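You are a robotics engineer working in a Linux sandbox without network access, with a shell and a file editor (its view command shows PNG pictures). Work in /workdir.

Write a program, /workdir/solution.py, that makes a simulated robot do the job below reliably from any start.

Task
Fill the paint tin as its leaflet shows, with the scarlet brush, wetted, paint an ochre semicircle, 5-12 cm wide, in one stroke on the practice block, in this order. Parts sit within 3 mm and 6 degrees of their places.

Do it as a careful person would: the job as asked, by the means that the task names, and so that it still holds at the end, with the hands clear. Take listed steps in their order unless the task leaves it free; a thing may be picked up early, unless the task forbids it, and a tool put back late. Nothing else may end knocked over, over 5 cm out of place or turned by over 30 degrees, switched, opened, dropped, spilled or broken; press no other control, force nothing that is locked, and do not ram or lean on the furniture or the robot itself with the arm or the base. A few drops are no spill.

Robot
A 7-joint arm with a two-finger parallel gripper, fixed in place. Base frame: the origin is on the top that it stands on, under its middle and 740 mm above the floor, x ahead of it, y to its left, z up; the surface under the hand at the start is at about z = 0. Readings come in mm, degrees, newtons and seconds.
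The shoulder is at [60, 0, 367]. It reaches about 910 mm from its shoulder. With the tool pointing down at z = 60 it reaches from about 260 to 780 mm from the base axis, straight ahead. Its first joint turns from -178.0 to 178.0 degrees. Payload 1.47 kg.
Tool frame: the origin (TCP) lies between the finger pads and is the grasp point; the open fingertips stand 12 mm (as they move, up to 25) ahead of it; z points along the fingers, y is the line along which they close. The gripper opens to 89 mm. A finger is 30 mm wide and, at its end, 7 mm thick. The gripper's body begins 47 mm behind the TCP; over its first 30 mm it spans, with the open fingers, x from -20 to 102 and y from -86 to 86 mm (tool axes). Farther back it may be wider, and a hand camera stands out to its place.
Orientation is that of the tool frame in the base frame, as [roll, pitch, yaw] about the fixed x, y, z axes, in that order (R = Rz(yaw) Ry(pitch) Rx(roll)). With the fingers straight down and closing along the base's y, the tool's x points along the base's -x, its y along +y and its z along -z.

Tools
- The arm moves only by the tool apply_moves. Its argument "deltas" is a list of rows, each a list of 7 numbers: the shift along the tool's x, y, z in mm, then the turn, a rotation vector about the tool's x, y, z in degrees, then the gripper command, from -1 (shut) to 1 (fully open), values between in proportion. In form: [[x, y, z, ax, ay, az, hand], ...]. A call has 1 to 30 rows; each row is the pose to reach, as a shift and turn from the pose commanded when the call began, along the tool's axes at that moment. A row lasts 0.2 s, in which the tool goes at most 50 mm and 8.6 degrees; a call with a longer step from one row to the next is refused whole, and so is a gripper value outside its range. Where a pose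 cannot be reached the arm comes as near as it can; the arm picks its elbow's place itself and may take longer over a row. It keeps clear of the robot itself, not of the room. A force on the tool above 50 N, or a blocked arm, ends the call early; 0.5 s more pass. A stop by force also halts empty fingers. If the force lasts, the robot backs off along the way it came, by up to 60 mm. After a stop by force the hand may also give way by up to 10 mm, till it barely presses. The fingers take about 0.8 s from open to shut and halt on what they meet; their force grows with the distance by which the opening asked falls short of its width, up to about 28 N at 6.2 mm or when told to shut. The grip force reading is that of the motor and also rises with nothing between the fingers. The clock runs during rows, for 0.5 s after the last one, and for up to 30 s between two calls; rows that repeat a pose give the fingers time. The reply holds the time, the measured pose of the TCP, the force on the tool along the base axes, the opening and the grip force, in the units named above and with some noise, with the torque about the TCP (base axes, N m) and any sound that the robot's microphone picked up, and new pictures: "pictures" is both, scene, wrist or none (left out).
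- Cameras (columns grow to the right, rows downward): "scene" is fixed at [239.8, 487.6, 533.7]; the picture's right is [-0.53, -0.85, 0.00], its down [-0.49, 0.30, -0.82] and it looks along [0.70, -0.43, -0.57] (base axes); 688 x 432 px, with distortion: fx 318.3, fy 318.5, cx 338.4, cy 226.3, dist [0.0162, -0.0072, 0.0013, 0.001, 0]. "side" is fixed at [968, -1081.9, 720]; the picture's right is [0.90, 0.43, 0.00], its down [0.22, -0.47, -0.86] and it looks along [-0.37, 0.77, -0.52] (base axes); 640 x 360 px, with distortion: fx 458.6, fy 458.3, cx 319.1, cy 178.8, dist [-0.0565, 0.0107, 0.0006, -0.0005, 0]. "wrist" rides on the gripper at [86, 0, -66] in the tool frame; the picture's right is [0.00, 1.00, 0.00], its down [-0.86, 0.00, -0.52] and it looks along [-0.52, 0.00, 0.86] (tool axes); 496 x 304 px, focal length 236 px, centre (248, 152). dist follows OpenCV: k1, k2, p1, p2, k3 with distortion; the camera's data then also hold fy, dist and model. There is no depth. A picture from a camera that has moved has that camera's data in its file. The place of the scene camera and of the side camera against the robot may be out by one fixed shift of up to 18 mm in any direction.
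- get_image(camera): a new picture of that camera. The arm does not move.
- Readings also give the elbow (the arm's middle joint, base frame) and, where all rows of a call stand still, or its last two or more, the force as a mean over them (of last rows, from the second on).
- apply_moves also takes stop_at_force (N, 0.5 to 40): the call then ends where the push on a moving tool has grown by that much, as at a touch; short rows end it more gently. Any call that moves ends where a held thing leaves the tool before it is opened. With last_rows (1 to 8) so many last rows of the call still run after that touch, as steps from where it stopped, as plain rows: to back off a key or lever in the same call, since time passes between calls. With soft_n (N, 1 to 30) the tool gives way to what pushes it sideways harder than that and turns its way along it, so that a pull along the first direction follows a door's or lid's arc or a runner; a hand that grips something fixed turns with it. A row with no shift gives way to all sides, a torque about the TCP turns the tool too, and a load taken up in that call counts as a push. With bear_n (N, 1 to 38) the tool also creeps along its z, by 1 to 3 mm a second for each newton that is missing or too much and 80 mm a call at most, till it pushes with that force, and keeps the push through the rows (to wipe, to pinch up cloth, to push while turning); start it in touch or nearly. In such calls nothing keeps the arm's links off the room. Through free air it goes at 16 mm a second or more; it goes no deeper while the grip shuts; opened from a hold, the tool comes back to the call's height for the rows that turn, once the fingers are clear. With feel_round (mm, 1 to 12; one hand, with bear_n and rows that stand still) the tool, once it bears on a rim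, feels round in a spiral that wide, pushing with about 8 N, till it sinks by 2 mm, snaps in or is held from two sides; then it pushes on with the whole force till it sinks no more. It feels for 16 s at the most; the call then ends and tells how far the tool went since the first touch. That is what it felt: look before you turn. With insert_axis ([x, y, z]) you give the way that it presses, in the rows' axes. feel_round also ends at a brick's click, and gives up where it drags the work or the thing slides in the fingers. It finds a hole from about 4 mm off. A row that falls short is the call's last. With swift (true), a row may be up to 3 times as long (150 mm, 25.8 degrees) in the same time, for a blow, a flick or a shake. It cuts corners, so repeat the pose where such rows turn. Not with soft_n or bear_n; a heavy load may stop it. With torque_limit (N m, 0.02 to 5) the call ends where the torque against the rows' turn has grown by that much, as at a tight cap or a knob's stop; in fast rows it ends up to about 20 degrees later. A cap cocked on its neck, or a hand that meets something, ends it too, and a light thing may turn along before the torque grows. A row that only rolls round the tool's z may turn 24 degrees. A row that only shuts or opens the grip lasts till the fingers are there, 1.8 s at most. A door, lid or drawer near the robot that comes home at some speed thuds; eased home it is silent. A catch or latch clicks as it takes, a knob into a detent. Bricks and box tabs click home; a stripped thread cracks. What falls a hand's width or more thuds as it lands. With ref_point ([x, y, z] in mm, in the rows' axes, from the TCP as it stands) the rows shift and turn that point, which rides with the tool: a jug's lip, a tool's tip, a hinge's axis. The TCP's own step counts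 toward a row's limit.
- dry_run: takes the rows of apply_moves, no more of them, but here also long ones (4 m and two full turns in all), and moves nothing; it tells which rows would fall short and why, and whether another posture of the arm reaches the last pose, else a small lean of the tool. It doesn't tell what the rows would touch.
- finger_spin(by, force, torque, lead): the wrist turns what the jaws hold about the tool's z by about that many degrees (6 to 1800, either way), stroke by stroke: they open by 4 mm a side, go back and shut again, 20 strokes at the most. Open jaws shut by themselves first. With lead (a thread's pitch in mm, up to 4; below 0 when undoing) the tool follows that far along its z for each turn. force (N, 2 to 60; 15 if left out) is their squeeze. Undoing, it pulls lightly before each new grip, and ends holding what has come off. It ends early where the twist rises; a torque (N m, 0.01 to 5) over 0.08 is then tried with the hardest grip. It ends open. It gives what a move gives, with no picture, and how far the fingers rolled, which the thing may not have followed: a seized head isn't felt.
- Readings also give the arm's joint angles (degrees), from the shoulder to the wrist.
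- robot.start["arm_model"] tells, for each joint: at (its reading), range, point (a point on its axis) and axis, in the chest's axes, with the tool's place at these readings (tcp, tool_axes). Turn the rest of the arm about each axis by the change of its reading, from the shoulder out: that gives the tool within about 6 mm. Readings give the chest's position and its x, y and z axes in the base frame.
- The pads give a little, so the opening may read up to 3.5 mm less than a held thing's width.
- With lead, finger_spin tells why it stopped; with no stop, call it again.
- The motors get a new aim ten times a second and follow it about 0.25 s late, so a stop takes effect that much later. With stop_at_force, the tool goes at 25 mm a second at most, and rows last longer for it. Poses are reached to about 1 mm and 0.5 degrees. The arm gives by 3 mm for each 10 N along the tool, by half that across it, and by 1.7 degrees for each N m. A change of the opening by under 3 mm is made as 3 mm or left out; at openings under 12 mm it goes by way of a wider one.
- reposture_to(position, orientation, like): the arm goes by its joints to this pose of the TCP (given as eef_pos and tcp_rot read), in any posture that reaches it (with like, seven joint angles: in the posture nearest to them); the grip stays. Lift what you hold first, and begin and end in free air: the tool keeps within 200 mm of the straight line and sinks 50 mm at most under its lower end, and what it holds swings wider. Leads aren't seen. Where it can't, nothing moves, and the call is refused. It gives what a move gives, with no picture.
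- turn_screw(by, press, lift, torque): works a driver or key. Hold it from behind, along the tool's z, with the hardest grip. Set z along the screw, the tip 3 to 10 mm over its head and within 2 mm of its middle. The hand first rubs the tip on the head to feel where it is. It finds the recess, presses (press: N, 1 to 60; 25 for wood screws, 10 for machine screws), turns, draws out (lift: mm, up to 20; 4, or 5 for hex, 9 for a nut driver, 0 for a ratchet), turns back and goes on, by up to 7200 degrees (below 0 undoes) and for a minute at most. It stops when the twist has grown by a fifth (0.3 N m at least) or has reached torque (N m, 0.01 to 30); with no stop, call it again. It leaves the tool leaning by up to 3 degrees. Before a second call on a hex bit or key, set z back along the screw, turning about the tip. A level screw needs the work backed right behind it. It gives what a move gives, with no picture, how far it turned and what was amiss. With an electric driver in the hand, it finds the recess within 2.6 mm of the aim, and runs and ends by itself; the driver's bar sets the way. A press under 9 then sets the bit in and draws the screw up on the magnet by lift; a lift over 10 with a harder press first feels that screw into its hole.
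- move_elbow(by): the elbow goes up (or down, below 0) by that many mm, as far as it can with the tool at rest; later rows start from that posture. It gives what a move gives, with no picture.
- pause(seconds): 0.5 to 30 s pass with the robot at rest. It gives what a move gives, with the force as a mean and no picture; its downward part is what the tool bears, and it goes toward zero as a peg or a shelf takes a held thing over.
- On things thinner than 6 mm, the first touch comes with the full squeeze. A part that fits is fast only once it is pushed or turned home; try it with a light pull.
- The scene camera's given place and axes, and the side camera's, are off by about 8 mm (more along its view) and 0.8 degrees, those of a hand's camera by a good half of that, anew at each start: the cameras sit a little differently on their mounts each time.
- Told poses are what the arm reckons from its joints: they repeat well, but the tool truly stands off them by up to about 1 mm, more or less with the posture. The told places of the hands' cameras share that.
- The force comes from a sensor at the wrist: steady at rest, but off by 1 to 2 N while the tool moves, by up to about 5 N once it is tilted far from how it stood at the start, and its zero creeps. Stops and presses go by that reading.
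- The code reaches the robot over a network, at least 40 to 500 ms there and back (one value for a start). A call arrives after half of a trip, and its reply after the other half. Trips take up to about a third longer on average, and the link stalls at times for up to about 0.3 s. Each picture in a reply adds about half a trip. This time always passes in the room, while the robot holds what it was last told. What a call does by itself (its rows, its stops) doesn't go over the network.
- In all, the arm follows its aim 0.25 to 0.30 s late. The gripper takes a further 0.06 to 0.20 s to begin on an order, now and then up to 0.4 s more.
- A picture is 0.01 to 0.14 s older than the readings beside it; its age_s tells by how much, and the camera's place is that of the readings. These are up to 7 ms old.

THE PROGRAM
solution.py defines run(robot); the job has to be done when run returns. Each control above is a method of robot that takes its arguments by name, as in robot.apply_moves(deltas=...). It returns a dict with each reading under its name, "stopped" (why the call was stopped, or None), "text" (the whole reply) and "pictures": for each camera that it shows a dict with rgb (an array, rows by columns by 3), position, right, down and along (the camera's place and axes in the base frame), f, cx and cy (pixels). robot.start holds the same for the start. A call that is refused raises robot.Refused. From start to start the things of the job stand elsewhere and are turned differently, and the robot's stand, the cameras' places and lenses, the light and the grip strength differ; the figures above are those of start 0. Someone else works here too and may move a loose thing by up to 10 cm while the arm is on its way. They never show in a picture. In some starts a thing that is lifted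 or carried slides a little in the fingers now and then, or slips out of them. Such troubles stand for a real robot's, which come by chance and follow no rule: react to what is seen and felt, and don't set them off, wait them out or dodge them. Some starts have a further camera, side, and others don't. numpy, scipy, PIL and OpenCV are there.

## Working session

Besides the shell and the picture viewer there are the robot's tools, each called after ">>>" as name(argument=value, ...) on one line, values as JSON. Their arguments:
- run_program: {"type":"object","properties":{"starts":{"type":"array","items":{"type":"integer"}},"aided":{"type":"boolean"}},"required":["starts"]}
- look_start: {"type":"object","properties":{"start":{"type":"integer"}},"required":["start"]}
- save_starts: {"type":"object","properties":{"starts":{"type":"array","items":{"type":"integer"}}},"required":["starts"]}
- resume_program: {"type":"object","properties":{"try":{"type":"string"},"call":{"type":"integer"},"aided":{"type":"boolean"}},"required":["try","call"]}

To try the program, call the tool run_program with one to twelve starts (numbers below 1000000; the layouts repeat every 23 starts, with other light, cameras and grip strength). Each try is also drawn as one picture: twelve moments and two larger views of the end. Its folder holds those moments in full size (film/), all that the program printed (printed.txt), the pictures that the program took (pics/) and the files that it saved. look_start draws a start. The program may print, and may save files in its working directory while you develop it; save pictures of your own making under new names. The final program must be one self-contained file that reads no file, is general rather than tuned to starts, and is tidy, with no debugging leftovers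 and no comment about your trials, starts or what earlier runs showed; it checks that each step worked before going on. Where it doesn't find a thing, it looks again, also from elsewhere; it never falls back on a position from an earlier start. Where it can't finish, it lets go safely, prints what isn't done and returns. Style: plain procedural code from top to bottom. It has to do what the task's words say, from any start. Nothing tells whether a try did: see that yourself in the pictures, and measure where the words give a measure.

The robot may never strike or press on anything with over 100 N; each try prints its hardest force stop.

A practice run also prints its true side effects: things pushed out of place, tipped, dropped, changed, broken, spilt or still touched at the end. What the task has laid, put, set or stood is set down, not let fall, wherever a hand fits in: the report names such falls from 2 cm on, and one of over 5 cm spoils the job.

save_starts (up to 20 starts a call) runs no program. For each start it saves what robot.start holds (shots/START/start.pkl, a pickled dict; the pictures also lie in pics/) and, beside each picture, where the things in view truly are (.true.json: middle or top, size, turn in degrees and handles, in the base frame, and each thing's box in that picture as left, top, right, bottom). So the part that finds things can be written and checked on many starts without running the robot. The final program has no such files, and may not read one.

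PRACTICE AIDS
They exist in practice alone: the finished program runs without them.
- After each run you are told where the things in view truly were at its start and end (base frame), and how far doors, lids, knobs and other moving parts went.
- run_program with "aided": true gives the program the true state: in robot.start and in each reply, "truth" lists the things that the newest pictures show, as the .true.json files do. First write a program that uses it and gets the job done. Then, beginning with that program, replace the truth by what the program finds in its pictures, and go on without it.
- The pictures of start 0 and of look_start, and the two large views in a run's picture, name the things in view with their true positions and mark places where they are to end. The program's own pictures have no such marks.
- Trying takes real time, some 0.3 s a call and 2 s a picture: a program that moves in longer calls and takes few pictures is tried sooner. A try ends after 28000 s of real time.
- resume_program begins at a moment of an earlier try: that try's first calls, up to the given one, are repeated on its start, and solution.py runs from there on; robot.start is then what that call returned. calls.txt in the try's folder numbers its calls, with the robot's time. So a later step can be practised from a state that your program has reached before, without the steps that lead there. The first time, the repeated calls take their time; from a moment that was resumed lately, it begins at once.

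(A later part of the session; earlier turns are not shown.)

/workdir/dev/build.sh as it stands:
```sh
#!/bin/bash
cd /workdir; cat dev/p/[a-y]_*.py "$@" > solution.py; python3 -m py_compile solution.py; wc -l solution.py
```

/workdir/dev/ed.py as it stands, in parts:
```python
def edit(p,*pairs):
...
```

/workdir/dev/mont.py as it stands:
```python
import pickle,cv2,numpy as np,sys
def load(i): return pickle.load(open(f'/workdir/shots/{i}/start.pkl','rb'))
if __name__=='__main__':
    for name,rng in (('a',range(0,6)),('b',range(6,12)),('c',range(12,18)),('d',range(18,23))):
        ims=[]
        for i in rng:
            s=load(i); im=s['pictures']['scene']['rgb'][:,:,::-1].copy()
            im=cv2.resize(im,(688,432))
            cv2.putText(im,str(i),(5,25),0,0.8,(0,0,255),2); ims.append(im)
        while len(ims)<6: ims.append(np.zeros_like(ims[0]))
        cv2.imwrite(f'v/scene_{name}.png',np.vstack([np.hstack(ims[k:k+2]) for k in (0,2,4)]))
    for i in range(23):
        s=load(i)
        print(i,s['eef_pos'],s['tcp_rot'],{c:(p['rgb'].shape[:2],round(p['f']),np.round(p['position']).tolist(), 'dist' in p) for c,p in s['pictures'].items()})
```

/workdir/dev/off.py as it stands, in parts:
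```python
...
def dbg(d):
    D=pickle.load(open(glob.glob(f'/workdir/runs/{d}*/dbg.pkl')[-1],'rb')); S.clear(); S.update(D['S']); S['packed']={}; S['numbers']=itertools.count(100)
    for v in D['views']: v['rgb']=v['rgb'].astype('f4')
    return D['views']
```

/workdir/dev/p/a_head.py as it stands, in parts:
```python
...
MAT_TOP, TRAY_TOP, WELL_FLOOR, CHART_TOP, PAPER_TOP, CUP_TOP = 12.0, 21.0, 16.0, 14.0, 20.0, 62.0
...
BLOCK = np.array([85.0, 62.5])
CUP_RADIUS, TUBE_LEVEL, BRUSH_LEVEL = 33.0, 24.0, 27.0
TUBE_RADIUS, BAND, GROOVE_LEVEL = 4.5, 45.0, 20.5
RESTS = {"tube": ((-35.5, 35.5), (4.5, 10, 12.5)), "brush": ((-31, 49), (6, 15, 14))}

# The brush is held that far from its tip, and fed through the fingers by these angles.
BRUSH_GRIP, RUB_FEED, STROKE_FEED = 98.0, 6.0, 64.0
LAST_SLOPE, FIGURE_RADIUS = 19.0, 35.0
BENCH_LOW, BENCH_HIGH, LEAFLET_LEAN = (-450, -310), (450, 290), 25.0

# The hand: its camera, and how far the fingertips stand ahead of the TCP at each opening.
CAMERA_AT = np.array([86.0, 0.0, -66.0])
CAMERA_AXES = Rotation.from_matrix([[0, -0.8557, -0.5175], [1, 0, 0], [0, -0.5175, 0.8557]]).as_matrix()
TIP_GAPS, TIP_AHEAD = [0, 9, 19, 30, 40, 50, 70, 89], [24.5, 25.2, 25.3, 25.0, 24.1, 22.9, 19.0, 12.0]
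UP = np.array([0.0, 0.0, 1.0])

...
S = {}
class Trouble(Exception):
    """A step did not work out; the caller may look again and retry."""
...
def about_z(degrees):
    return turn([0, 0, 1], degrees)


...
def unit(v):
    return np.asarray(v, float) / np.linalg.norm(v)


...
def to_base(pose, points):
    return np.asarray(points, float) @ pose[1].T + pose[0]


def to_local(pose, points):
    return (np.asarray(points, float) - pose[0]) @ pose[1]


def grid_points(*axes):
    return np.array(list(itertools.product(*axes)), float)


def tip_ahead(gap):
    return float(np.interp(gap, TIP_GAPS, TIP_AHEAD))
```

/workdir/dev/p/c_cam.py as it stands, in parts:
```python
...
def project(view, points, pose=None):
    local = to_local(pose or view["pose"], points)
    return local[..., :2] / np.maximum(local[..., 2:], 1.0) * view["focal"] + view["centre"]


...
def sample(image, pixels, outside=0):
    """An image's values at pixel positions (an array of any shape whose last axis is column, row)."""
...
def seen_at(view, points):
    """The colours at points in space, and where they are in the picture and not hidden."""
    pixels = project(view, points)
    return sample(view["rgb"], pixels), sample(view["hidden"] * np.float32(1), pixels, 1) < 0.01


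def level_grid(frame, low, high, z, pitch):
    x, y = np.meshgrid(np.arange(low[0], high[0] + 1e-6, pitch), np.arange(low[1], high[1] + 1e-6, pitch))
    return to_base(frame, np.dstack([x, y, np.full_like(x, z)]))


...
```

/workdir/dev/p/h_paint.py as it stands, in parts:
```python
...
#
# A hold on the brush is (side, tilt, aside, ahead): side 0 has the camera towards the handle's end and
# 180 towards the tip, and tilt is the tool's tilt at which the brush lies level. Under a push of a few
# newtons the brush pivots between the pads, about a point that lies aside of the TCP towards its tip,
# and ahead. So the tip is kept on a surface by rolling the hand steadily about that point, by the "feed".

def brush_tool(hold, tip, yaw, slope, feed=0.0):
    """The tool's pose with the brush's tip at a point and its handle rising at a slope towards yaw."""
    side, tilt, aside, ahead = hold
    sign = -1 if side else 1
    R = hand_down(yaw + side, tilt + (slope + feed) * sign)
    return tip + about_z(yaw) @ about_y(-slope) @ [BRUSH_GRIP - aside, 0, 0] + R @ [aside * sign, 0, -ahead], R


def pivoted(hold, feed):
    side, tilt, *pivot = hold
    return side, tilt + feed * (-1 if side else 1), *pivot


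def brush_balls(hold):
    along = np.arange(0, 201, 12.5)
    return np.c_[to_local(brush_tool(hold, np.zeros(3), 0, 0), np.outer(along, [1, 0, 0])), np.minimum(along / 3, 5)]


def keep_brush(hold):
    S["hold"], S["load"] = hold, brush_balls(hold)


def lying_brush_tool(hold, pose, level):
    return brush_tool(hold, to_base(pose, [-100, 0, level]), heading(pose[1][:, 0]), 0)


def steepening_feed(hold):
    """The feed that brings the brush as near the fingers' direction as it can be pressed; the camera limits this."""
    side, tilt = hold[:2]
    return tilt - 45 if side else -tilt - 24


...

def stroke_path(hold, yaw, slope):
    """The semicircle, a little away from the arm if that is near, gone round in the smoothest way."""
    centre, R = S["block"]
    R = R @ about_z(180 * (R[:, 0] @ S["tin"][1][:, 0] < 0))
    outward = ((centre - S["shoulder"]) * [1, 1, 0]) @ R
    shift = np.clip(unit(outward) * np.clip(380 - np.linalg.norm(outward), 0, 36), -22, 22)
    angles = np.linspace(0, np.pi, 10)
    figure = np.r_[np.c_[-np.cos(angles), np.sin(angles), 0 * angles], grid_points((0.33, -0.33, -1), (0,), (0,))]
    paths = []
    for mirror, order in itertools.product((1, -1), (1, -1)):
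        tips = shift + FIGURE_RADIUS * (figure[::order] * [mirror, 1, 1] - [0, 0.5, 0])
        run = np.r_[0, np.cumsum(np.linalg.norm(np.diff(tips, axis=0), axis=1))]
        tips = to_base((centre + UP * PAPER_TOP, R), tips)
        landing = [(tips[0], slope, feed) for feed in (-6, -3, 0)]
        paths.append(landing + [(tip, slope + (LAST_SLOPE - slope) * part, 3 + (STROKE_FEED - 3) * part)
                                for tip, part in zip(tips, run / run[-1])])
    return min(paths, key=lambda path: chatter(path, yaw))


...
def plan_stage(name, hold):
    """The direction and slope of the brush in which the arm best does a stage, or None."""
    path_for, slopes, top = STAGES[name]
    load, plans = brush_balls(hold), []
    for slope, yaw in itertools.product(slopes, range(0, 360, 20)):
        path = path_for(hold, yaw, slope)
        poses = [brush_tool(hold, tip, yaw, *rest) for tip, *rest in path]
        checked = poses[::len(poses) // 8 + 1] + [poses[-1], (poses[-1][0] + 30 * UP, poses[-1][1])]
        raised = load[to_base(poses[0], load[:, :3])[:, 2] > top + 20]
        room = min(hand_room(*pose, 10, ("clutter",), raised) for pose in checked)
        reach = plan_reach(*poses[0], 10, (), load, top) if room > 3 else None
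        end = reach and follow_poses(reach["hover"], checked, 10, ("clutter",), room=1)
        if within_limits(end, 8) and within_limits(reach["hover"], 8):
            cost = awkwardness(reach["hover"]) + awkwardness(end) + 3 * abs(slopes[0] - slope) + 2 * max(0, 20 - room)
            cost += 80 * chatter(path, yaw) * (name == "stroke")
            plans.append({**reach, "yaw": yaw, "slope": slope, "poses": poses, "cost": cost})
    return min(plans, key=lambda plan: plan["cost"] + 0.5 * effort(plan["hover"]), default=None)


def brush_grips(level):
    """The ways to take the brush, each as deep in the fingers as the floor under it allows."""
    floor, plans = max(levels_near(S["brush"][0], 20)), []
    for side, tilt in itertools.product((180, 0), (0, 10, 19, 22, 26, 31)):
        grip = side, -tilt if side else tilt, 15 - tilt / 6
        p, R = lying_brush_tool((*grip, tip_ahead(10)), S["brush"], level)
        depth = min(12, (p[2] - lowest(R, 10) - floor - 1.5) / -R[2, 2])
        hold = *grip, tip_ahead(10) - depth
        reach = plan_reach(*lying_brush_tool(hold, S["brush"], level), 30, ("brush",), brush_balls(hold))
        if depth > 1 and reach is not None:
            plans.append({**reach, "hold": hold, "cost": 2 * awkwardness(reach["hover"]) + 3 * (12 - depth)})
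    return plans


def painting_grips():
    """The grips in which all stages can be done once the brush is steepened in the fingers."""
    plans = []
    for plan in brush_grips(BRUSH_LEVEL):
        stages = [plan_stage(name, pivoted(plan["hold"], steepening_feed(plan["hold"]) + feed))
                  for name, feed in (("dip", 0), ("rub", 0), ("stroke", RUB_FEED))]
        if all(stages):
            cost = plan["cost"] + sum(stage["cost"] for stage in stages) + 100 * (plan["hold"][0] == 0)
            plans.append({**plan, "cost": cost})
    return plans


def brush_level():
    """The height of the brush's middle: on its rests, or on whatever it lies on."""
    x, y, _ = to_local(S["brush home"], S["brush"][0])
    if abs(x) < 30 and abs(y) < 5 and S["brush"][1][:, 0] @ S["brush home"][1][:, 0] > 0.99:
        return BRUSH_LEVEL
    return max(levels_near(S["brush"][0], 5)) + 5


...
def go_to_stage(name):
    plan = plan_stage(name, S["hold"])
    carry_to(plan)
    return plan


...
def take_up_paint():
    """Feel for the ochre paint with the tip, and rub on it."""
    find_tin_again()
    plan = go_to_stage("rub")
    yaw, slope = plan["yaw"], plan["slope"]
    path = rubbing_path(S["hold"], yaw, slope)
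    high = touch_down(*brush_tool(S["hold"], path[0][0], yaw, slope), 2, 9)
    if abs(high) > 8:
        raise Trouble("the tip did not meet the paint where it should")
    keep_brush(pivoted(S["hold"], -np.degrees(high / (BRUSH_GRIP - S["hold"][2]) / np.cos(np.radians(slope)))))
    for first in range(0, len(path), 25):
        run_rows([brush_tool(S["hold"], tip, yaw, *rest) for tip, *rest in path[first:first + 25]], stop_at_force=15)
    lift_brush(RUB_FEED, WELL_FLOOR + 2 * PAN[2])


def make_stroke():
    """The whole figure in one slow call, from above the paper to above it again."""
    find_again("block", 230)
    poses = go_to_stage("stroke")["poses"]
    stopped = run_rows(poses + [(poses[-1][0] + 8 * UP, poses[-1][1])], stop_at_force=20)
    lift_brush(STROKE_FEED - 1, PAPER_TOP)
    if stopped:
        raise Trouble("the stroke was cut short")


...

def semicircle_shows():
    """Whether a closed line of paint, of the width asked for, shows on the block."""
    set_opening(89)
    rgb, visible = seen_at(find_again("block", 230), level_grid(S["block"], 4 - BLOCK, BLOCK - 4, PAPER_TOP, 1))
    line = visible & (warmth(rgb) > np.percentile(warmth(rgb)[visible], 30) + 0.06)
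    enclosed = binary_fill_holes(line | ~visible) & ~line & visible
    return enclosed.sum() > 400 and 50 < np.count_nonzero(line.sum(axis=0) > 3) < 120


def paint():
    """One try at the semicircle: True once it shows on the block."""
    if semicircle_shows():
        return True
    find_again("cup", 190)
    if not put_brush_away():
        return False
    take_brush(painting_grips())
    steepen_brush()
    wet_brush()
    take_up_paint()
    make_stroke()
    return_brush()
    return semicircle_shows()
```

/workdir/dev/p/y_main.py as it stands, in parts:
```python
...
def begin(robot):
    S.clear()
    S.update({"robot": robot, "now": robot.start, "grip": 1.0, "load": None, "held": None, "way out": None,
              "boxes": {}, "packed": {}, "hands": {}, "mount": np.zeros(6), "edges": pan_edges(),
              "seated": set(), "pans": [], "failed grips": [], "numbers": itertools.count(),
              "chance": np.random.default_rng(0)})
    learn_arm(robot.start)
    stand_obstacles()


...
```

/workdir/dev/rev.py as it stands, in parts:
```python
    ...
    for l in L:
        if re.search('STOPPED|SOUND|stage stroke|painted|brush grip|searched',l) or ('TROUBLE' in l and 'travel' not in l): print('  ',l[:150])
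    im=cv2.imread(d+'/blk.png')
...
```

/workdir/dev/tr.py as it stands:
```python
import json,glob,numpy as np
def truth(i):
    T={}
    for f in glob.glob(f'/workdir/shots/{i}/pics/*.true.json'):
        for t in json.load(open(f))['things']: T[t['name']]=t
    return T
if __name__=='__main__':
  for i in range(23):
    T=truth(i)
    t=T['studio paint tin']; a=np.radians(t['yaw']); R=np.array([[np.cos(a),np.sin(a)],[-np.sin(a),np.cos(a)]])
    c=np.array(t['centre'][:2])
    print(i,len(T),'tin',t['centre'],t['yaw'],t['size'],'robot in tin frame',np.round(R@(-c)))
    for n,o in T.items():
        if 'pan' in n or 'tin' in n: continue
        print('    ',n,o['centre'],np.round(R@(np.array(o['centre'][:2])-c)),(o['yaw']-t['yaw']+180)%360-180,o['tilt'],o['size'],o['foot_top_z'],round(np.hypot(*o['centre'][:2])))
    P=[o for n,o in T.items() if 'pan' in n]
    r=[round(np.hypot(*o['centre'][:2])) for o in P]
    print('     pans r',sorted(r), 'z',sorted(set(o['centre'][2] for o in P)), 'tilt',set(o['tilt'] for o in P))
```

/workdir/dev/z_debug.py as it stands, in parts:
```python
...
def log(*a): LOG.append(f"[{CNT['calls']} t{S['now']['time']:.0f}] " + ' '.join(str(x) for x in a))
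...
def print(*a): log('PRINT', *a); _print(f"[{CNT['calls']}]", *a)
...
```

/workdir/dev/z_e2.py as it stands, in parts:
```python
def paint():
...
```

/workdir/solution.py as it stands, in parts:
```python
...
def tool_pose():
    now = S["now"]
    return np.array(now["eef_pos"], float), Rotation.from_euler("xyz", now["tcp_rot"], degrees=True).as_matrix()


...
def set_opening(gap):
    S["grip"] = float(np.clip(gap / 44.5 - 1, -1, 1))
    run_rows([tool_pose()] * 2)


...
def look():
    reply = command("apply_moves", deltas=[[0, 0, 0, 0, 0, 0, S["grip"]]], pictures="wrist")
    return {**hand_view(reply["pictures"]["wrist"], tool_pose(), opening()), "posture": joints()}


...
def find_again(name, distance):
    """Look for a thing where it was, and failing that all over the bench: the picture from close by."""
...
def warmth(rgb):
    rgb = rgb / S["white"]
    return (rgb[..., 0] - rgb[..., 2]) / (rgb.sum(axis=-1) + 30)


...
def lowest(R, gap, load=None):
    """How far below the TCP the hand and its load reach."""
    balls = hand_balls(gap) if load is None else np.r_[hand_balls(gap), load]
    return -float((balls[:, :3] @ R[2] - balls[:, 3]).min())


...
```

```bash
cd /workdir
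cat dev/off.py; grep -h 'inhand take_up_paint' runs/03[1-8]_*/log.txt | sed 's/.*mid/mid/' | cut -c1-120 | head -70
```

```text
import sys,glob,pickle,time
sys.path.insert(0,'/workdir/dev')
for f in sorted(glob.glob('/workdir/dev/p/[a-y]_*.py')): exec(compile(open(f).read(),f,'exec'))
from mont import load
from tr import truth
np.set_printoptions(suppress=True,precision=2,linewidth=170)
def offline(i):
    s=load(i); S.clear(); S.update(now=s, grip=1.0, load=None, boxes={}, packed={}, hands={}, mount=np.zeros(6), seated=set(), pans=[], chance=np.random.default_rng(0), edges=pan_edges())
    learn_arm(s); stand_obstacles(); return s

import json
def data(i):
    f=sorted(glob.glob(f'/workdir/runs/*_start{i}/data.pkl'))[-1]; D=pickle.load(open(f,'rb')); offline(i); S['mount']=D['mount']; set_tin(D['tin'])
    for v in D['survey']+D['cup']+[v for n,vs in D['close'] for v in vs]: v['rgb']=v['rgb'].astype('f4')
    S['white']=white_balance(D['survey'])
    return D
def picview(d,n,gap=88.8):
    p=json.load(open(f'{d}/pics/{n}_wrist.json')); p['rgb']=cv2.imread(f'{d}/pics/{n}_wrist.png')[:,:,::-1]
    v=make_view(p); R=v['told'][1]@CAMERA_AXES.T
    return hand_view(p,(v['told'][0]-R@CAMERA_AT,R),gap)
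def picnames(d): return sorted(f.split('/')[-1].split('_')[0] for f in glob.glob(d+'/pics/*_wrist.png'))
def tile(ims,cols,name='a'):
    ims=[np.clip(i,0,255).astype('u1') for i in ims]
    while len(ims)%cols: ims.append(ims[0]*0)
    cv2.imwrite(f'/workdir/v/{name}.png',np.vstack([np.hstack(ims[k:k+cols]) for k in range(0,len(ims),cols)])[:,:,::-1])
def dbg(d):
    D=pickle.load(open(glob.glob(f'/workdir/runs/{d}*/dbg.pkl')[-1],'rb')); S.clear(); S.update(D['S']); S['packed']={}; S['numbers']=itertools.count(100)
    for v in D['views']: v['rgb']=v['rgb'].astype('f4')
    return D['views']
mid [1.5 0.2 2.9] model [2.  0.  2.2] angle 39.1 model 40.2 tip err [ 0.7  0.2 -0.8] 9.6
mid [ 4.4 -0.8  8.1] model [3.  0.  1.2] angle 39.1 model 45.0 tip err [ 8.3 -1.3 -0.7] 9.7
mid [ 4.6 -0.6  9. ] model [3.2 0.  1. ] angle 39.6 model 45.9 tip err [ 8.9 -1.  -0.1] 9.6
mid [0.4 0.2 1.4] model [1.9 0.  2.4] angle 39.2 model 39.5 tip err [-1.2 -0.2 -1.4] 9.7
mid [0.  1.2 4.7] model [1.1 0.  4.4] angle 37.7 model 39.4 tip err [ 0.7  1.5 -2.1] 9.5
mid [ 1.8 -0.8  3.7] model [1.  0.  4.8] angle 39.2 model 39.1 tip err [ 0.8 -1.  -1. ] 9.7
mid [1.1 0.8 2.3] model [1.9 0.  2.3] angle 38.7 model 39.7 tip err [ 0.3  0.3 -1.5] 9.6
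mid [ 0.2 -0.1  2.5] model [1.9 0.  2.3] angle 38.8 model 39.8 tip err [-0.7 -0.6 -1.2] 9.6
mid [ 0.4 -0.3  2.9] model [1.9 0.  2.3] angle 38.7 model 39.8 tip err [-0.3 -0.9 -0.9] 9.4
mid [4.3 0.5 8.6] model [1.2 0.  4.5] angle 36.7 model 40.7 tip err [ 7.4  0.4 -1.3] 9.8
mid [1.5 0.5 3.1] model [2.2 0.  2. ] angle 39.4 model 41.4 tip err [ 1.5  1.1 -1.5] 9.8
mid [ 1.9 -0.4  4.5] model [0.9 0.  4.8] angle 37.5 model 37.6 tip err [ 1.2 -0.8 -0.4] 9.7
mid [ 1.9 -0.2  5.1] model [1.1 0.  4.4] angle 38.0 model 39.4 tip err [ 2.3  0.1 -1.2] 9.7
mid [-5.3 -0.2  3.7] model [-5.2  0.  -3.5] angle 39.5 model 44.4 tip err [ 5.6 -0.3  0.8] 10.0
mid [ 3.2 -0.3  5.6] model [1.1 0.  4.7] angle 37.6 model 39.5 tip err [ 4.3 -0.2 -1.8] 9.6
mid [ 3.5 -0.1  8. ] model [1.5 0.  4.2] angle 39.1 model 42.3 tip err [ 5.8 -0.2 -0.5] 9.6
mid [ 4.1 -0.6  6.8] model [1.2 0.  4.5] angle 38.6 model 40.6 tip err [ 5.1 -1.3 -0.5] 9.7
mid [ 3.8 -0.4  7.1] model [1.4 0.  4.4] angle 38.6 model 41.6 tip err [ 5.8 -0.5 -1.2] 9.7
mid [3.9 0.6 7.6] model [1.6 0.  4.2] angle 39.3 model 42.8 tip err [ 6.3 -1.2 -1.2] 9.6
mid [3.1 0.8 6.7] model [0.7 0.  5.1] angle 38.2 model 37.3 tip err [1.4 1.5 2.8] 9.6
mid [ 1.3 -0.5  6.8] model [1.3 0.  4.4] angle 38.5 model 41.4 tip err [ 3.1 -2.2 -1.4] 9.9
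mid [ 0.8 -0.4  6.3] model [1.4 0.  4.3] angle 39.0 model 42.1 tip err [ 2.9 -0.8 -2. ] 9.9
mid [1.8 0.1 2.9] model [0.8 0.  5. ] angle 38.0 model 38.2 tip err [ 1.1 -0.3 -2.3] 9.5
mid [ 2.  -0.   5.4] model [1.  0.  4.7] angle 37.1 model 39.4 tip err [ 3.5 -0.3 -2.5] 9.5
mid [ 2.  -0.3  5. ] model [1.1 0.  4.5] angle 38.9 model 39.3 tip err [ 1.3 -0.1  0.1] 9.7
mid [ 2.1 -0.2  4.9] model [1.  0.  4.6] angle 38.2 model 38.3 tip err [ 1.3 -0.2  0.1] 9.7
mid [ 1.9 -0.4  4.7] model [0.9 0.  4.7] angle 37.8 model 38.0 tip err [ 1.2 -0.6 -0.3] 9.7
mid [ 1.4 -0.4  5.3] model [1.1 0.  4.5] angle 38.9 model 39.2 tip err [ 0.7 -0.9  0.5] 9.7
mid [ 4.9  0.4 10.2] model [1.4 0.  4.4] angle 37.2 model 41.5 tip err [ 8.4  1.6 -0. ] 9.6
mid [ 2.8 -0.1  6. ] model [1.1 0.  4.7] angle 37.8 model 39.7 tip err [ 3.9 -0.4 -1.3] 9.6
mid [3.3 0.2 7.5] model [1.5 0.  4.2] angle 39.4 model 42.4 tip err [ 5.3 -1.1 -0.7] 9.6
mid [2.5 0.4 6.5] model [1.1 0.  4.6] angle 38.1 model 40.2 tip err [ 3.6  1.1 -1. ] 9.6
mid [3.8 0.8 8.4] model [1.4 0.  4.3] angle 38.5 model 41.7 tip err [ 6.   0.3 -0.2] 9.6
mid [2.2 1.1 6.7] model [1.2 0.  4.6] angle 38.2 model 40.3 tip err [ 3.4  1.2 -0.8] 9.6
mid [ 6.   0.5 10.2] model [1.4 0.  4.4] angle 37.6 model 41.6 tip err [9.1 0.6 0.5] 9.6
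mid [3.2 0.8 7. ] model [1.1 0.  4.7] angle 36.6 model 39.7 tip err [ 5.5  1.  -2. ] 9.6
mid [ 1.6 -0.4  7.4] model [1.4 0.  4.3] angle 39.0 model 42.2 tip err [ 3.8 -0.3 -1. ] 9.5
mid [ 0.7 -0.7  6.2] model [1.3 0.  4.4] angle 38.0 model 41.2 tip err [ 2.9 -0.5 -2.5] 9.9
mid [-0.8 -0.7  4.2] model [1.2 0.  4.6] angle 40.1 model 40.3 tip err [-1.7 -0.7 -0.6] 9.9
mid [ 0.8 -0.9  5.4] model [1.3 0.  4.5] angle 39.1 model 41.0 tip err [ 1.6 -1.  -1.6] 9.9
```

```bash
cd /workdir && grep -nE 'tin True|found block|stage rub|stage dip' runs/038_start12/log.txt | cut -c1-100 | head -24; python3 - <<'EOF'
import pickle,cv2,numpy as np
ims=[]
for r in ('038_start12','038_start2'):
    d=pickle.load(open(f'/workdir/runs/{r}/dbg.pkl','rb'))
    L=open(f'/workdir/runs/{r}/log.txt').read().splitlines()
    vs=[int(l.split(' v')[1].split()[0]) for l in L if 'found block' in l][:4]
    print(r,vs)
    for v in vs[:4]:
        for k in (v-1,v):
            im=d['views'][k]['rgb'][:150,198:298,::-1]; ims.append(cv2.resize(im,None,fx=1.9,fy=3,interpolation=cv2.INTER_CUBIC))
cv2.imwrite('/workdir/v/a.png',np.vstack([np.hstack(ims[:8]),np.hstack(ims[8:16])]))
EOF
```

```text
6:[73 t149] tin True [ 509.6 -185.3   -0.1] -44.95 v22
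9:[78 t159] tin True [ 509.5 -185.4    0.1] -44.93 v23
22:[99 t221] stage dip 140 50 1 [-15.  45.   0.  78.   2.  62.  24.] [180.0, 45.0, 11.3, 13.2]
24:[107 t237] stage rub 160 40 0 [-17.  10.  -0. 148.  -0.  19.   3.] [180.0, 45.0, 11.3, 13.2]
31:[115 t265] found block [201.6  -0.4  -0.7] -45.0 v28 | practice block d[-0.2  0.8 16. ] tilt 0 ya
47:[143 t358] stage dip 140 50 1 [-15.  45.   0.  78.   2.  62.  24.] [180.0, 45.0, 11.3, 13.2]
49:[152 t375] stage rub 160 40 0 [-16.  10.  -0. 148.  -1.  19.   5.] [180.0, 45.0, 11.3, 13.2]
56:[160 t403] found block [205.6 -10.1  -0.6] -45.0 v32 | practice block d[-0.6  1.1 16. ] tilt 0 ya
72:[192 t510] stage dip 140 50 1 [-15.  45.   0.  78.   2.  62.  24.] [180.0, 45.0, 11.3, 13.2]
74:[200 t526] stage rub 160 40 0 [-16.  10.  -0. 148.  -1.  19.   4.] [180.0, 45.0, 11.3, 13.2]
81:[208 t552] found block [204.5  -5.4  -1.1] -45.0 v36 | practice block d[-0.6  1.1 16. ] tilt 0 ya
97:[237 t648] stage dip 140 50 1 [-15.  45.   0.  78.   2.  62.  24.] [180.0, 45.0, 11.3, 13.2]
99:[245 t665] stage rub 160 40 0 [-16.  10.  -0. 148.  -1.  19.   5.] [180.0, 45.0, 11.3, 13.2]
106:[253 t692] found block [205.7  -8.5  -0.7] -45.0 v40 | practice block d[-0.6  1.1 16. ] tilt 0 y
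112:[267 t734] found block [205.7  -8.5  -0.7] -45.0 v41 | practice block d[-0.6  1.1 16. ] tilt 0 y
038_start12 [28, 32, 36, 40]
038_start2 [29, 33, 37, 41]
```

View /workdir/v/a.png

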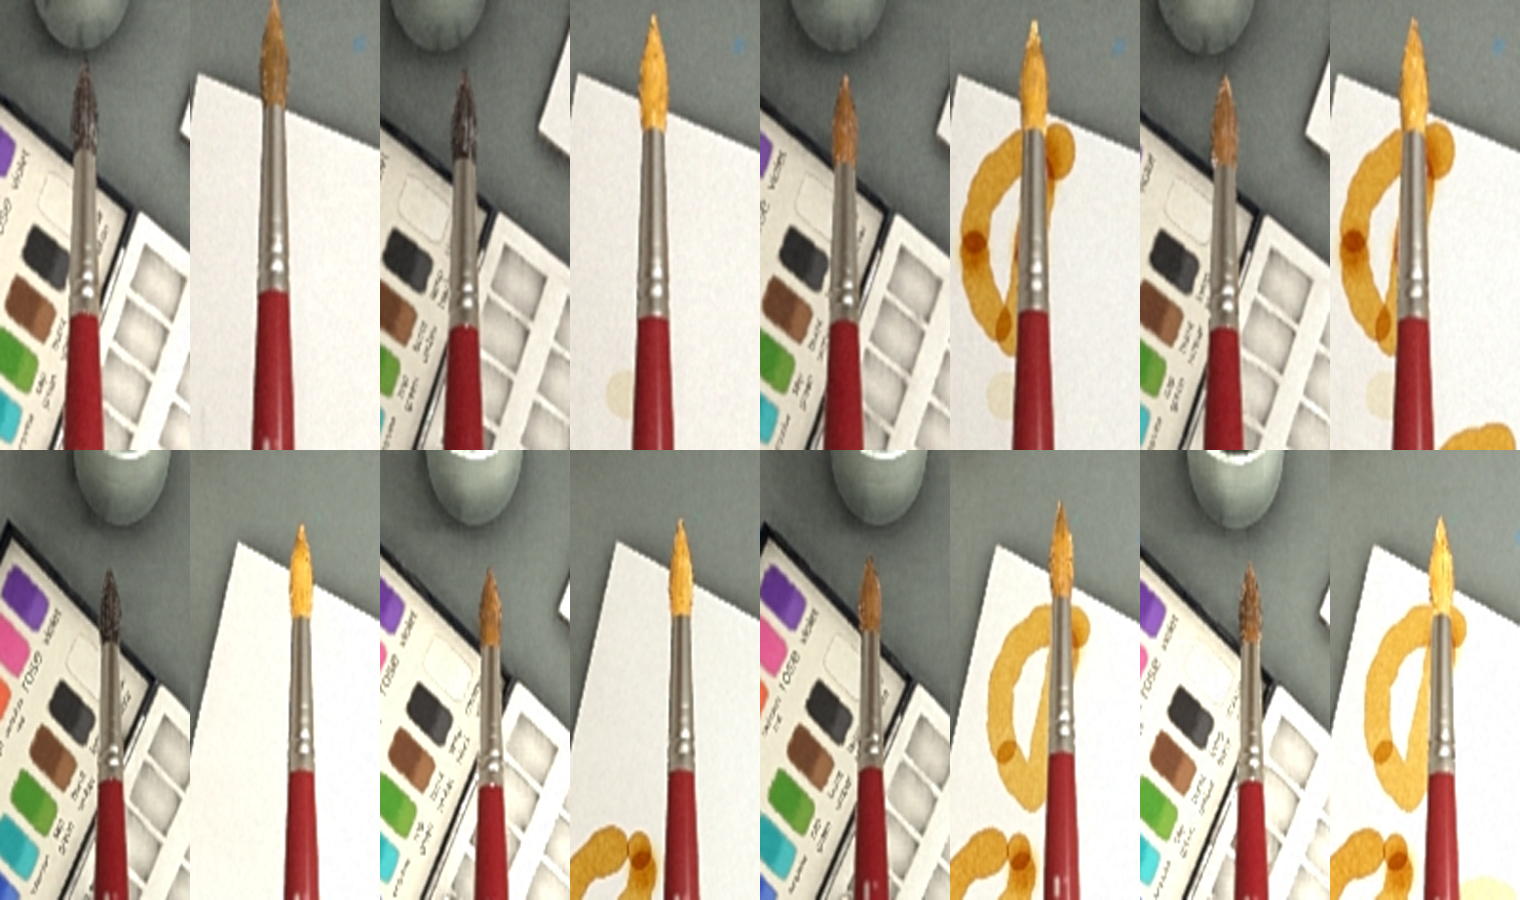

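```bash
cd /workdir && cat > dev/t39.py <<'EOF'
exec(open('dev/off.py').read()); import re
def strip(view,hold):
    R=view['told'][1]@CAMERA_AXES.T; tool=(view['told'][0]-R@CAMERA_AT,R)
    b=brush_balls(hold); d=unit(b[-1,:3]-b[0,:3]); al=np.arange(0,65,.25)
    pts=b[0,:3]+al[:,None,None]*d+np.arange(-4,4.1,.5)[:,None]*np.array([0,1,0])
    return al,sample(view['rgb'],project(view,to_base(tool,pts)))/S['white'],d
for d in sorted(glob.glob('runs/03[2-8]_*/dbg.pkl')):
    n=d.split('/')[1]
    if n[:3] in ('033','034','037'): continue
    V=dbg(n); L=open(f'runs/{n}/log.txt').read().splitlines()
    for k,l in enumerate(L):
        if 'stage stroke' not in l: continue
        hold=eval(l[l.rindex('['):]); v=int(L[k-1].split(' v')[1].split()[0]); ih=[x for x in L[:k] if 'inhand take_up' in x][-1]
        st=[x for x in L[:k] if 'inhand steepen' in x][-1]; h0=eval([x for x in L[:k] if 'stage rub' in x][-1].rsplit(' [',1)[1].join(['[','']))
        out=[]
        for vv,h,line in ((v-1,h0,st),(v,hold,ih)):
            if 'unseen' in line: out.append('unseen'); continue
            al,rgb,dd=strip(V[vv],h)
            red=((rgb[...,0]-rgb[...,1])/(rgb.sum(-1)+30)); red=np.median(red[:,5:-5],axis=1)
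            step=gaussian_filter1d(red,4,order=1)*(al>32); e=al[step.argmax()]
            m=[np.array(x.split(),float) for x in re.findall(r'\[([^\]]*)\]',line)[1:]]
            out.append(f"edge {e:.1f} st {step.max()*10:.2f} true slide {-(m[0]-m[1])@dd:+.1f} sum {e-(m[0]-m[1])@dd:.1f}")
        i=int((e-47+10)*4); br=rgb[max(i-16,0):i+16].reshape(-1,3); w=br[:,0]-br[:,2]; br=br[w>np.percentile(w,70)].mean(0)
        pw=np.median(seen_at(V[v],level_grid(S['block'],-BLOCK*.8,BLOCK*.8,PAPER_TOP,3))[0].reshape(-1,3)/S['white'],axis=0).mean()
        print(n,' | '.join(out),'| bristle',br.round(),'paper',round(pw),'r-b/paper %.2f'%((br[0]-br[2])/pw))
EOF
python3 dev/t39.py 2>&1 | cut -c1-190
```

```text
Traceback (most recent call last):
  File "/workdir/dev/t39.py", line 18, in <module>
    al,rgb,dd=strip(V[vv],h)
              ~~~~~^^^^^^^^^
  File "/workdir/dev/t39.py", line 4, in strip
    b=brush_balls(hold); d=unit(b[-1,:3]-b[0,:3]); al=np.arange(0,65,.25)
  File "/workdir/dev/p/h_paint.py", line 23, in brush_balls
    return np.c_[to_local(brush_tool(hold, np.zeros(3), 0, 0), np.outer(along, [1, 0, 0])), np.minimum(along / 3, 5)]
                          ~~~~~~~~~~^^^^^^^^^^^^^^^^^^^^^^^^^
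  File "/workdir/dev/p/h_paint.py", line 10, in brush_tool
    side, tilt, aside, ahead = hold
    ^^^^^^^^^^^^^^^^^^^^^^^^
ValueError: not enough values to unpack (expected 4, got 3)
```

```bash
cd /workdir && sed -i "s/('033','034','037')/('032','033','034','037')/" dev/t39.py && python3 dev/t39.py 2>&1 | cut -c1-190
```

```text
/workdir/dev/t39.py:25: RuntimeWarning: divide by zero encountered in scalar divide
  print(n,' | '.join(out),'| bristle',br.round(),'paper',round(pw),'r-b/paper %.2f'%((br[0]-br[2])/pw))
035_start24 edge 45.5 st 0.31 true slide +0.8 sum 46.3 | edge 45.8 st 0.32 true slide -0.7 sum 45.1 | bristle [230. 175.  80.] paper 249 r-b/paper 0.60
035_start30 edge 45.2 st 0.27 true slide -0.5 sum 44.8 | edge 45.2 st 0.32 true slide -0.1 sum 45.2 | bristle [211. 163.  72.] paper 213 r-b/paper 0.65
035_start31 edge 48.2 st 0.28 true slide -1.2 sum 47.0 | edge 48.2 st 0.20 true slide -0.6 sum 47.6 | bristle [209. 162.  74.] paper 210 r-b/paper 0.64
035_start32 edge 48.0 st 0.34 true slide -1.1 sum 46.9 | edge 47.8 st 0.31 true slide -1.2 sum 46.6 | bristle [203. 148.  61.] paper 212 r-b/paper 0.67
035_start34 edge 47.5 st 0.33 true slide -0.6 sum 46.9 | edge 47.5 st 0.23 true slide -0.8 sum 46.7 | bristle [220. 163.  75.] paper 233 r-b/paper 0.62
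035_start35 edge 43.0 st 0.33 true slide +3.5 sum 46.5 | edge 39.8 st 0.31 true slide +5.0 sum 44.8 | bristle [229. 173.  77.] paper 248 r-b/paper 0.61
035_start36 edge 46.8 st 0.32 true slide -1.1 sum 45.7 | edge 46.2 st 0.25 true slide +0.2 sum 46.5 | bristle [217. 165.  74.] paper 214 r-b/paper 0.67
036_start0 edge 45.2 st 0.26 true slide +0.6 sum 45.9 | edge 45.8 st 0.31 true slide +0.6 sum 46.4 | bristle [191. 144.  61.] paper 194 r-b/paper 0.67
036_start0 edge 44.8 st 0.28 true slide +1.8 sum 46.6 | edge 44.8 st 0.31 true slide +1.1 sum 45.8 | bristle [190. 142.  59.] paper 201 r-b/paper 0.66
036_start0 edge 53.2 st 0.25 true slide +3.7 sum 56.9 | edge 52.2 st 0.31 true slide +5.0 sum 57.2 | bristle [198. 148.  62.] paper 196 r-b/paper 0.69
036_start12 edge 43.5 st 0.35 true slide +1.8 sum 45.3 | edge 43.5 st 0.34 true slide +2.2 sum 45.7 | bristle [216. 165.  69.] paper 224 r-b/paper 0.65
036_start12 edge 41.8 st 0.35 true slide +2.7 sum 44.4 | edge 41.0 st 0.34 true slide +4.0 sum 45.0 | bristle [215. 165.  72.] paper 225 r-b/paper 0.63
036_start18 edge 43.8 st 0.32 true slide +2.7 sum 46.4 | edge 43.5 st 0.31 true slide +3.7 sum 47.2 | bristle [203. 148.  56.] paper 207 r-b/paper 0.71
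036_start18 edge 43.0 st 0.31 true slide +3.5 sum 46.5 | edge 42.8 st 0.31 true slide +3.6 sum 46.3 | bristle [204. 148.  54.] paper 210 r-b/paper 0.72
036_start2 edge 42.8 st 0.33 true slide +4.2 sum 47.0 | edge 42.0 st 0.32 true slide +4.0 sum 46.0 | bristle [212. 157.  66.] paper 234 r-b/paper 0.62
036_start2 edge 43.5 st 0.33 true slide +1.0 sum 44.5 | edge 44.0 st 0.32 true slide +2.9 sum 46.9 | bristle [170. 118.  67.] paper 249 r-b/paper 0.41
036_start24 edge 43.8 st 0.28 true slide +1.8 sum 45.6 | edge 43.5 st 0.31 true slide +1.6 sum 45.1 | bristle [231. 176.  76.] paper 242 r-b/paper 0.64
036_start24 edge 44.2 st 0.29 true slide +2.1 sum 46.4 | edge 43.5 st 0.32 true slide +0.9 sum 44.4 | bristle [225. 170.  73.] paper 232 r-b/paper 0.66
036_start7 edge 45.8 st 0.35 true slide -0.7 sum 45.0 | edge 45.0 st 0.33 true slide -0.5 sum 44.5 | bristle [214. 165.  76.] paper 235 r-b/paper 0.59
036_start7 edge 44.5 st 0.34 true slide +0.7 sum 45.2 | edge 44.8 st 0.34 true slide +1.2 sum 46.0 | bristle [214. 161.  70.] paper 229 r-b/paper 0.63
038_start0 edge 45.2 st 0.29 true slide +0.6 sum 45.9 | edge 45.2 st 0.31 true slide +1.0 sum 46.3 | bristle [213. 160.  66.] paper 211 r-b/paper 0.70
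038_start0 edge 44.8 st 0.27 true slide +0.8 sum 45.6 | edge 45.2 st 0.31 true slide +1.0 sum 46.3 | bristle [192. 144.  61.] paper 194 r-b/paper 0.67
038_start0 edge 45.8 st 0.28 true slide +0.1 sum 45.8 | edge 45.8 st 0.31 true slide +0.8 sum 46.5 | bristle [196. 149.  64.] paper 163 r-b/paper 0.81
038_start0 edge 45.8 st 0.27 true slide +0.3 sum 46.0 | edge 45.8 st 0.32 true slide +0.7 sum 46.5 | bristle [215. 163.  70.] paper 152 r-b/paper 0.95
038_start12 edge 41.5 st 0.35 true slide +4.4 sum 45.9 | edge 39.0 st 0.33 true slide +6.5 sum 45.5 | bristle [131.  97.  57.] paper 235 r-b/paper 0.31
038_start12 edge 43.8 st 0.34 true slide +2.9 sum 46.6 | edge 43.8 st 0.33 true slide +2.1 sum 45.9 | bristle [223. 170.  70.] paper 230 r-b/paper 0.66
038_start12 edge 42.8 st 0.35 true slide +1.9 sum 44.7 | edge 42.0 st 0.34 true slide +3.6 sum 45.6 | bristle [215. 164.  67.] paper 224 r-b/paper 0.66
038_start12 edge 43.8 st 0.35 true slide +2.8 sum 46.5 | edge 43.8 st 0.32 true slide +2.3 sum 46.0 | bristle [226. 177.  78.] paper 233 r-b/paper 0.63
038_start2 edge 45.5 st 0.19 true slide +4.0 sum 49.5 | edge 35.2 st 0.31 true slide +4.5 sum 39.8 | bristle [85. 82. 80.] paper 0 r-b/paper inf
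038_start2 edge 46.0 st 0.17 true slide +3.0 sum 49.0 | edge 37.0 st 0.31 true slide +2.1 sum 39.1 | bristle [101.  96.  93.] paper 0 r-b/paper inf
038_start2 edge 46.0 st 0.16 true slide +5.3 sum 51.3 | edge 37.8 st 0.30 true slide +7.3 sum 45.0 | bristle [99. 94. 89.] paper 0 r-b/paper inf
038_start2 edge 47.2 st 0.14 true slide +3.7 sum 51.0 | edge 37.2 st 0.29 true slide +3.1 sum 40.3 | bristle [102.  97.  93.] paper 0 r-b/paper inf
038_start24 edge 43.2 st 0.27 true slide +1.9 sum 45.2 | edge 42.5 st 0.31 true slide +2.2 sum 44.7 | bristle [227. 168.  69.] paper 241 r-b/paper 0.66
038_start24 edge 44.2 st 0.28 true slide +1.2 sum 45.5 | edge 44.0 st 0.32 true slide +0.7 sum 44.7 | bristle [217. 165.  70.] paper 222 r-b/paper 0.66
038_start24 edge 46.5 st 0.28 true slide -0.8 sum 45.7 | edge 46.5 st 0.31 true slide -1.8 sum 44.7 | bristle [229. 175.  75.] paper 236 r-b/paper 0.65
038_start24 edge 44.5 st 0.28 true slide +1.5 sum 46.0 | edge 43.2 st 0.30 true slide +0.2 sum 43.5 | bristle [235. 185.  81.] paper 198 r-b/paper 0.77
```

```bash
cd /workdir && cp dev/p/h_paint.py dev/h_paint_v3.txt && cat dev/ed.py && python3 - <<'EOF'
exec(open('/workdir/dev/ed.py').read())
edit('a_head.py',
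("""# The brush is held that far from its tip, and fed through the fingers by these angles.
BRUSH_GRIP, RUB_FEED, STROKE_FEED = 98.0, 6.0, 64.0
LAST_SLOPE, FIGURE_RADIUS = 19.0, 35.0
BENCH_LOW, BENCH_HIGH, LEAFLET_LEAN = (-450, -310), (450, 290), 25.0
""","""BENCH_LOW, BENCH_HIGH, LEAFLET_LEAN = (-450, -310), (450, 290), 25.0

# Places on the brush, from its tip; the angles by which it pivots in the fingers; the figure it paints.
TUFT, FERRULE_END, BRUSH_GRIP = 10.0, 46.0, 98.0
RUB_FEED, STROKE_FEED, LAST_SLOPE = 6.0, 64.0, 19.0
FIGURE_RADIUS, FIGURE_PLACES = 30.0, [(-40, -28), (40, -28), (-40, 28), (40, 28)]
"""),
("""(6, 15, 14))}

BENCH_LOW""","""(6, 15, 14))}
BENCH_LOW"""))
edit('h_paint.py',
("""# A hold on the brush is (side, tilt, aside, ahead): side 0 has the camera towards the handle's end and
# 180 towards the tip, and tilt is the tool's tilt at which the brush lies level. Under a push of a few
# newtons the brush pivots between the pads, about a point that lies aside of the TCP towards its tip,
# and ahead. So the tip is kept on a surface by rolling the hand steadily about that point, by the "feed".
""","""# A hold on the brush is (side, tilt, aside, ahead, lever): side 0 has the camera towards the handle's end
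# and 180 towards the tip, and tilt is the tool's tilt at which the brush lies level. Under a push of a few
# newtons the brush pivots between the pads, about a point that lies aside and ahead of the TCP and a
# lever's length from the tip. So the tip is kept on a surface by rolling the hand steadily about that
# point, by the "feed".
"""),
("side, tilt, aside, ahead = hold","side, tilt, aside, ahead, lever = hold"),
("[BRUSH_GRIP - aside, 0, 0]","[lever, 0, 0]"),
("""def pivoted(hold, feed):
    side, tilt, *pivot = hold
    return side, tilt + feed * (-1 if side else 1), *pivot


def brush_balls(hold):
    along = np.arange(0, 201, 12.5)
    return np.c_[to_local(brush_tool(hold, np.zeros(3), 0, 0), np.outer(along, [1, 0, 0])), np.minimum(along / 3, 5)]
""","""def pivoted(hold, feed):
    side, tilt, *pivot = hold
    return side, tilt + feed * (-1 if side else 1), *pivot


def on_brush(hold, along, across=(0,)):
    \"\"\"Points of the held brush in the tool's frame, by their distances from its tip and from its axis.\"\"\"
    return to_local(brush_tool(hold, np.zeros(3), 0, 0), grid_points(along, across, (0,)))


def brush_balls(hold):
    along = np.arange(0, 201, 12.5)
    return np.c_[on_brush(hold, along), np.minimum(along / 3, 5)]
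"""),
("""def lying_brush_tool(""","""def measure_brush(view):
    \"\"\"Note how far the brush has slid in the fingers, by where its scarlet handle begins.\"\"\"
    along = np.arange(30, 62, 0.25)
    points = to_base(tool_pose(), on_brush(S["hold"], along, np.arange(-2, 2.1, 0.5)))
    rgb = seen_at(view, points)[0].reshape(len(along), -1, 3)
    redness = np.median((rgb[..., 0] - rgb[..., 1]) / (rgb.sum(axis=2) + 30), axis=1)
    rise = gaussian_filter1d(redness, 4, order=1)
    if rise.max() < 0.012:
        raise Trouble("the brush does not show in the fingers as it should")
    keep_brush((*S["hold"][:4], S["hold"][4] + FERRULE_END - along[rise.argmax()]))


def lying_brush_tool("""),
("""    \"\"\"The feed that brings the brush as near the fingers' direction as it can be pressed; the camera limits this.\"\"\"
    side, tilt = hold[:2]
    return tilt - 45 if side else -tilt - 24
""","""    \"\"\"The feed that brings the brush as near the fingers' direction as it can be pressed.\"\"\"
    return hold[1] - 45
"""),
(("def stroke_path(","    angles = np.linspace(0, np.pi, 10)"),'''def paper_frame(place):
    """A frame at a place on the practice block, which faces the way that the tin does."""
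    centre, R = S["block"]
    R = R @ about_z(180 * (R[:, 0] @ S["tin"][1][:, 0] < 0))
    return to_base((centre, R), [*place, PAPER_TOP]), R


def stroke_path(hold, yaw, slope):
    """The semicircle, gone round in the smoothest way."""
'''),
("""        tips = shift + FIGURE_RADIUS * (figure[::order] * [mirror, 1, 1] - [0, 0.5, 0])
        run = np.r_[0, np.cumsum(np.linalg.norm(np.diff(tips, axis=0), axis=1))]
        tips = to_base((centre + UP * PAPER_TOP, R), tips)
""","""        tips = FIGURE_RADIUS * (figure[::order] * [mirror, 1, 1] - [0, 0.5, 0])
        tips = to_base(paper_frame(S["figure place"]), tips)
        run = np.r_[0, np.cumsum(np.linalg.norm(np.diff(tips, axis=0), axis=1))]
"""),
('"slope": slope, "poses": poses,','"slope": slope, "start": path[0][0], "poses": poses,'),
("""        grip = side, -tilt if side else tilt, 15 - tilt / 6
        p, R = lying_brush_tool((*grip, tip_ahead(10)), S["brush"], level)
        depth = min(12, (p[2] - lowest(R, 10) - floor - 1.5) / -R[2, 2])
        hold = *grip, tip_ahead(10) - depth
""","""        aside = 15 - tilt / 6
        grip, lever = (side, -tilt if side else tilt, aside), BRUSH_GRIP - aside
        p, R = lying_brush_tool((*grip, tip_ahead(10), lever), S["brush"], level)
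        depth = min(12, (p[2] - lowest(R, 10) - floor - 1.5) / -R[2, 2])
        hold = *grip, tip_ahead(10) - depth, lever
"""),
(("def painting_grips():","def brush_level():"),'''def painting_grips():
    """Choose a blank place on the block: the grips, with the tip in the camera's sight, that do for all stages."""
    grips = [plan for plan in brush_grips(BRUSH_LEVEL) if plan["hold"][0] == 180]
    blank = [place for place in FIGURE_PLACES if place not in S["figures"]]
    for place in sorted(blank, key=lambda place: abs(np.linalg.norm(paper_frame(place)[0] - S["shoulder"]) - 600)):
        S["figure place"], plans = place, []
        for plan in grips:
            stages = [plan_stage(name, pivoted(plan["hold"], steepening_feed(plan["hold"]) + feed))
                      for name, feed in (("dip", 0), ("rub", 0), ("stroke", RUB_FEED))]
            if all(stages):
                plans.append({**plan, "cost": plan["cost"] + sum(stage["cost"] for stage in stages)})
        if plans:
            return plans
    raise Trouble("no blank place on the block can be painted on")


'''),
("""    plan = go_to_stage("rub")
    yaw, slope""","""    plan = go_to_stage("rub")
    measure_brush(look())
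    yaw, slope"""),
('(BRUSH_GRIP - S["hold"][2])','S["hold"][4]'),
("""def make_stroke():
    \"\"\"The whole figure in one slow call, from above the paper to above it again.\"\"\"
    find_again("block", 230)
    poses = go_to_stage("stroke")["poses"]
""","""def tuft_is_ochre(view):
    \"\"\"Whether the held brush's tuft shows a strong yellow, against the white of the block.\"\"\"
    points = to_base(tool_pose(), on_brush(S["hold"], TUFT + np.arange(-4, 4.1, 0.5), np.arange(-4, 4.1, 0.5)))
    tuft = seen_at(view, points)[0] / S["white"]
    paper = seen_at(view, level_grid(S["block"], -BLOCK, BLOCK, PAPER_TOP, 3))[0].mean(axis=2)
    return np.percentile(tuft[:, 0] - tuft[:, 2], 85) > 0.45 * np.percentile(paper, 75)


def make_stroke():
    \"\"\"The whole figure in one slow call, from above the paper to above it again.\"\"\"
    view = find_again("block", 230)
    measure_brush(view)
    if not tuft_is_ochre(view):
        raise Trouble("the brush did not take up enough paint")
    plan = go_to_stage("stroke")
    poses, S["figures"][S["figure place"]] = plan["poses"], plan["start"]
"""),
(("def semicircle_shows():","def paint():"),'''def semicircle_shows():
    """Whether the last figure is a closed line of the width asked for, and unbroken.

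    Where the tip has hopped, the ends of the two parts overlap in a darker spot, as they do at the start.
    """
    place, start = list(S["figures"].items())[-1]
    set_opening(89)
    view = find_again("block", 230)
    points = level_grid(paper_frame(place), (-42, -28), (42, 28), 0, 1)
    rgb, visible = seen_at(view, points)
    line = visible & (warmth(rgb) > np.percentile(warmth(rgb)[visible], 15) + 0.06)
    enclosed = binary_fill_holes(line | ~visible) & ~line & visible
    if enclosed.sum() < 100 or np.count_nonzero(line.sum(axis=0) > 3) < 55:
        return False
    density = np.log(np.median(rgb[enclosed, 1]) / (rgb[..., 1] + 1))
    darker = line & (density > 1.5 * np.percentile(density[line], 75))
    return np.sum(darker & (np.linalg.norm(points - start, axis=2) > 18)) < 10


'''),
("""    \"\"\"One try at the semicircle: True once it shows on the block.\"\"\"
    if semicircle_shows():
        return True
    find_again("cup", 190)
""","""    \"\"\"One try at the semicircle, on a blank place of the block: True once it shows there.\"\"\"
    if S["figures"] and semicircle_shows():
        return True
    find_again("block", 230)
    find_again("cup", 190)
"""))
edit('y_main.py',('"failed grips": [], "numbers"','"failed grips": [], "figures": {}, "numbers"'))
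EOF
dev/build.sh; grep -n "def stroke_path" -A18 solution.py
```

```text
def edit(p,*pairs):
    p='/workdir/dev/'+(p if p.startswith('z_') else 'p/'+p); s=open(p).read()
    for a,b in pairs:
        if isinstance(a,tuple):
            i=s.index(a[0]); j=s.index(a[1],i+1); s=s[:i]+b+s[j:]
        else:
            assert a in s,(p,a); s=s.replace(a,b)
    open(p,'w').write(s)
2093 solution.py
1810:def stroke_path(hold, yaw, slope):
1811-    """The semicircle, gone round in the smoothest way."""
1812-    angles = np.linspace(0, np.pi, 10)
1813-    figure = np.r_[np.c_[-np.cos(angles), np.sin(angles), 0 * angles], grid_points((0.33, -0.33, -1), (0,), (0,))]
1814-    paths = []
1815-    for mirror, order in itertools.product((1, -1), (1, -1)):
1816-        tips = FIGURE_RADIUS * (figure[::order] * [mirror, 1, 1] - [0, 0.5, 0])
1817-        tips = to_base(paper_frame(S["figure place"]), tips)
1818-        run = np.r_[0, np.cumsum(np.linalg.norm(np.diff(tips, axis=0), axis=1))]
1819-        landing = [(tips[0], slope, feed) for feed in (-6, -3, 0)]
1820-        paths.append(landing + [(tip, slope + (LAST_SLOPE - slope) * part, 3 + (STROKE_FEED - 3) * part)
1821-                                for tip, part in zip(tips, run / run[-1])])
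1822-    return min(paths, key=lambda path: chatter(path, yaw))
1823-
1824-
1825-# For each stage: its path, the slopes that suit it, and the height from which the brush comes down.
1826-STAGES = {"steepen": (steepening_path, (-25, -21), HOVER), "dip": (dipping_path, (50, 45, 55), CUP_TOP + 20),
1827-          "rub": (rubbing_path, (40, 35), HOVER), "stroke": (stroke_path, (27, 31, 35, 39), HOVER)}
1828-
```

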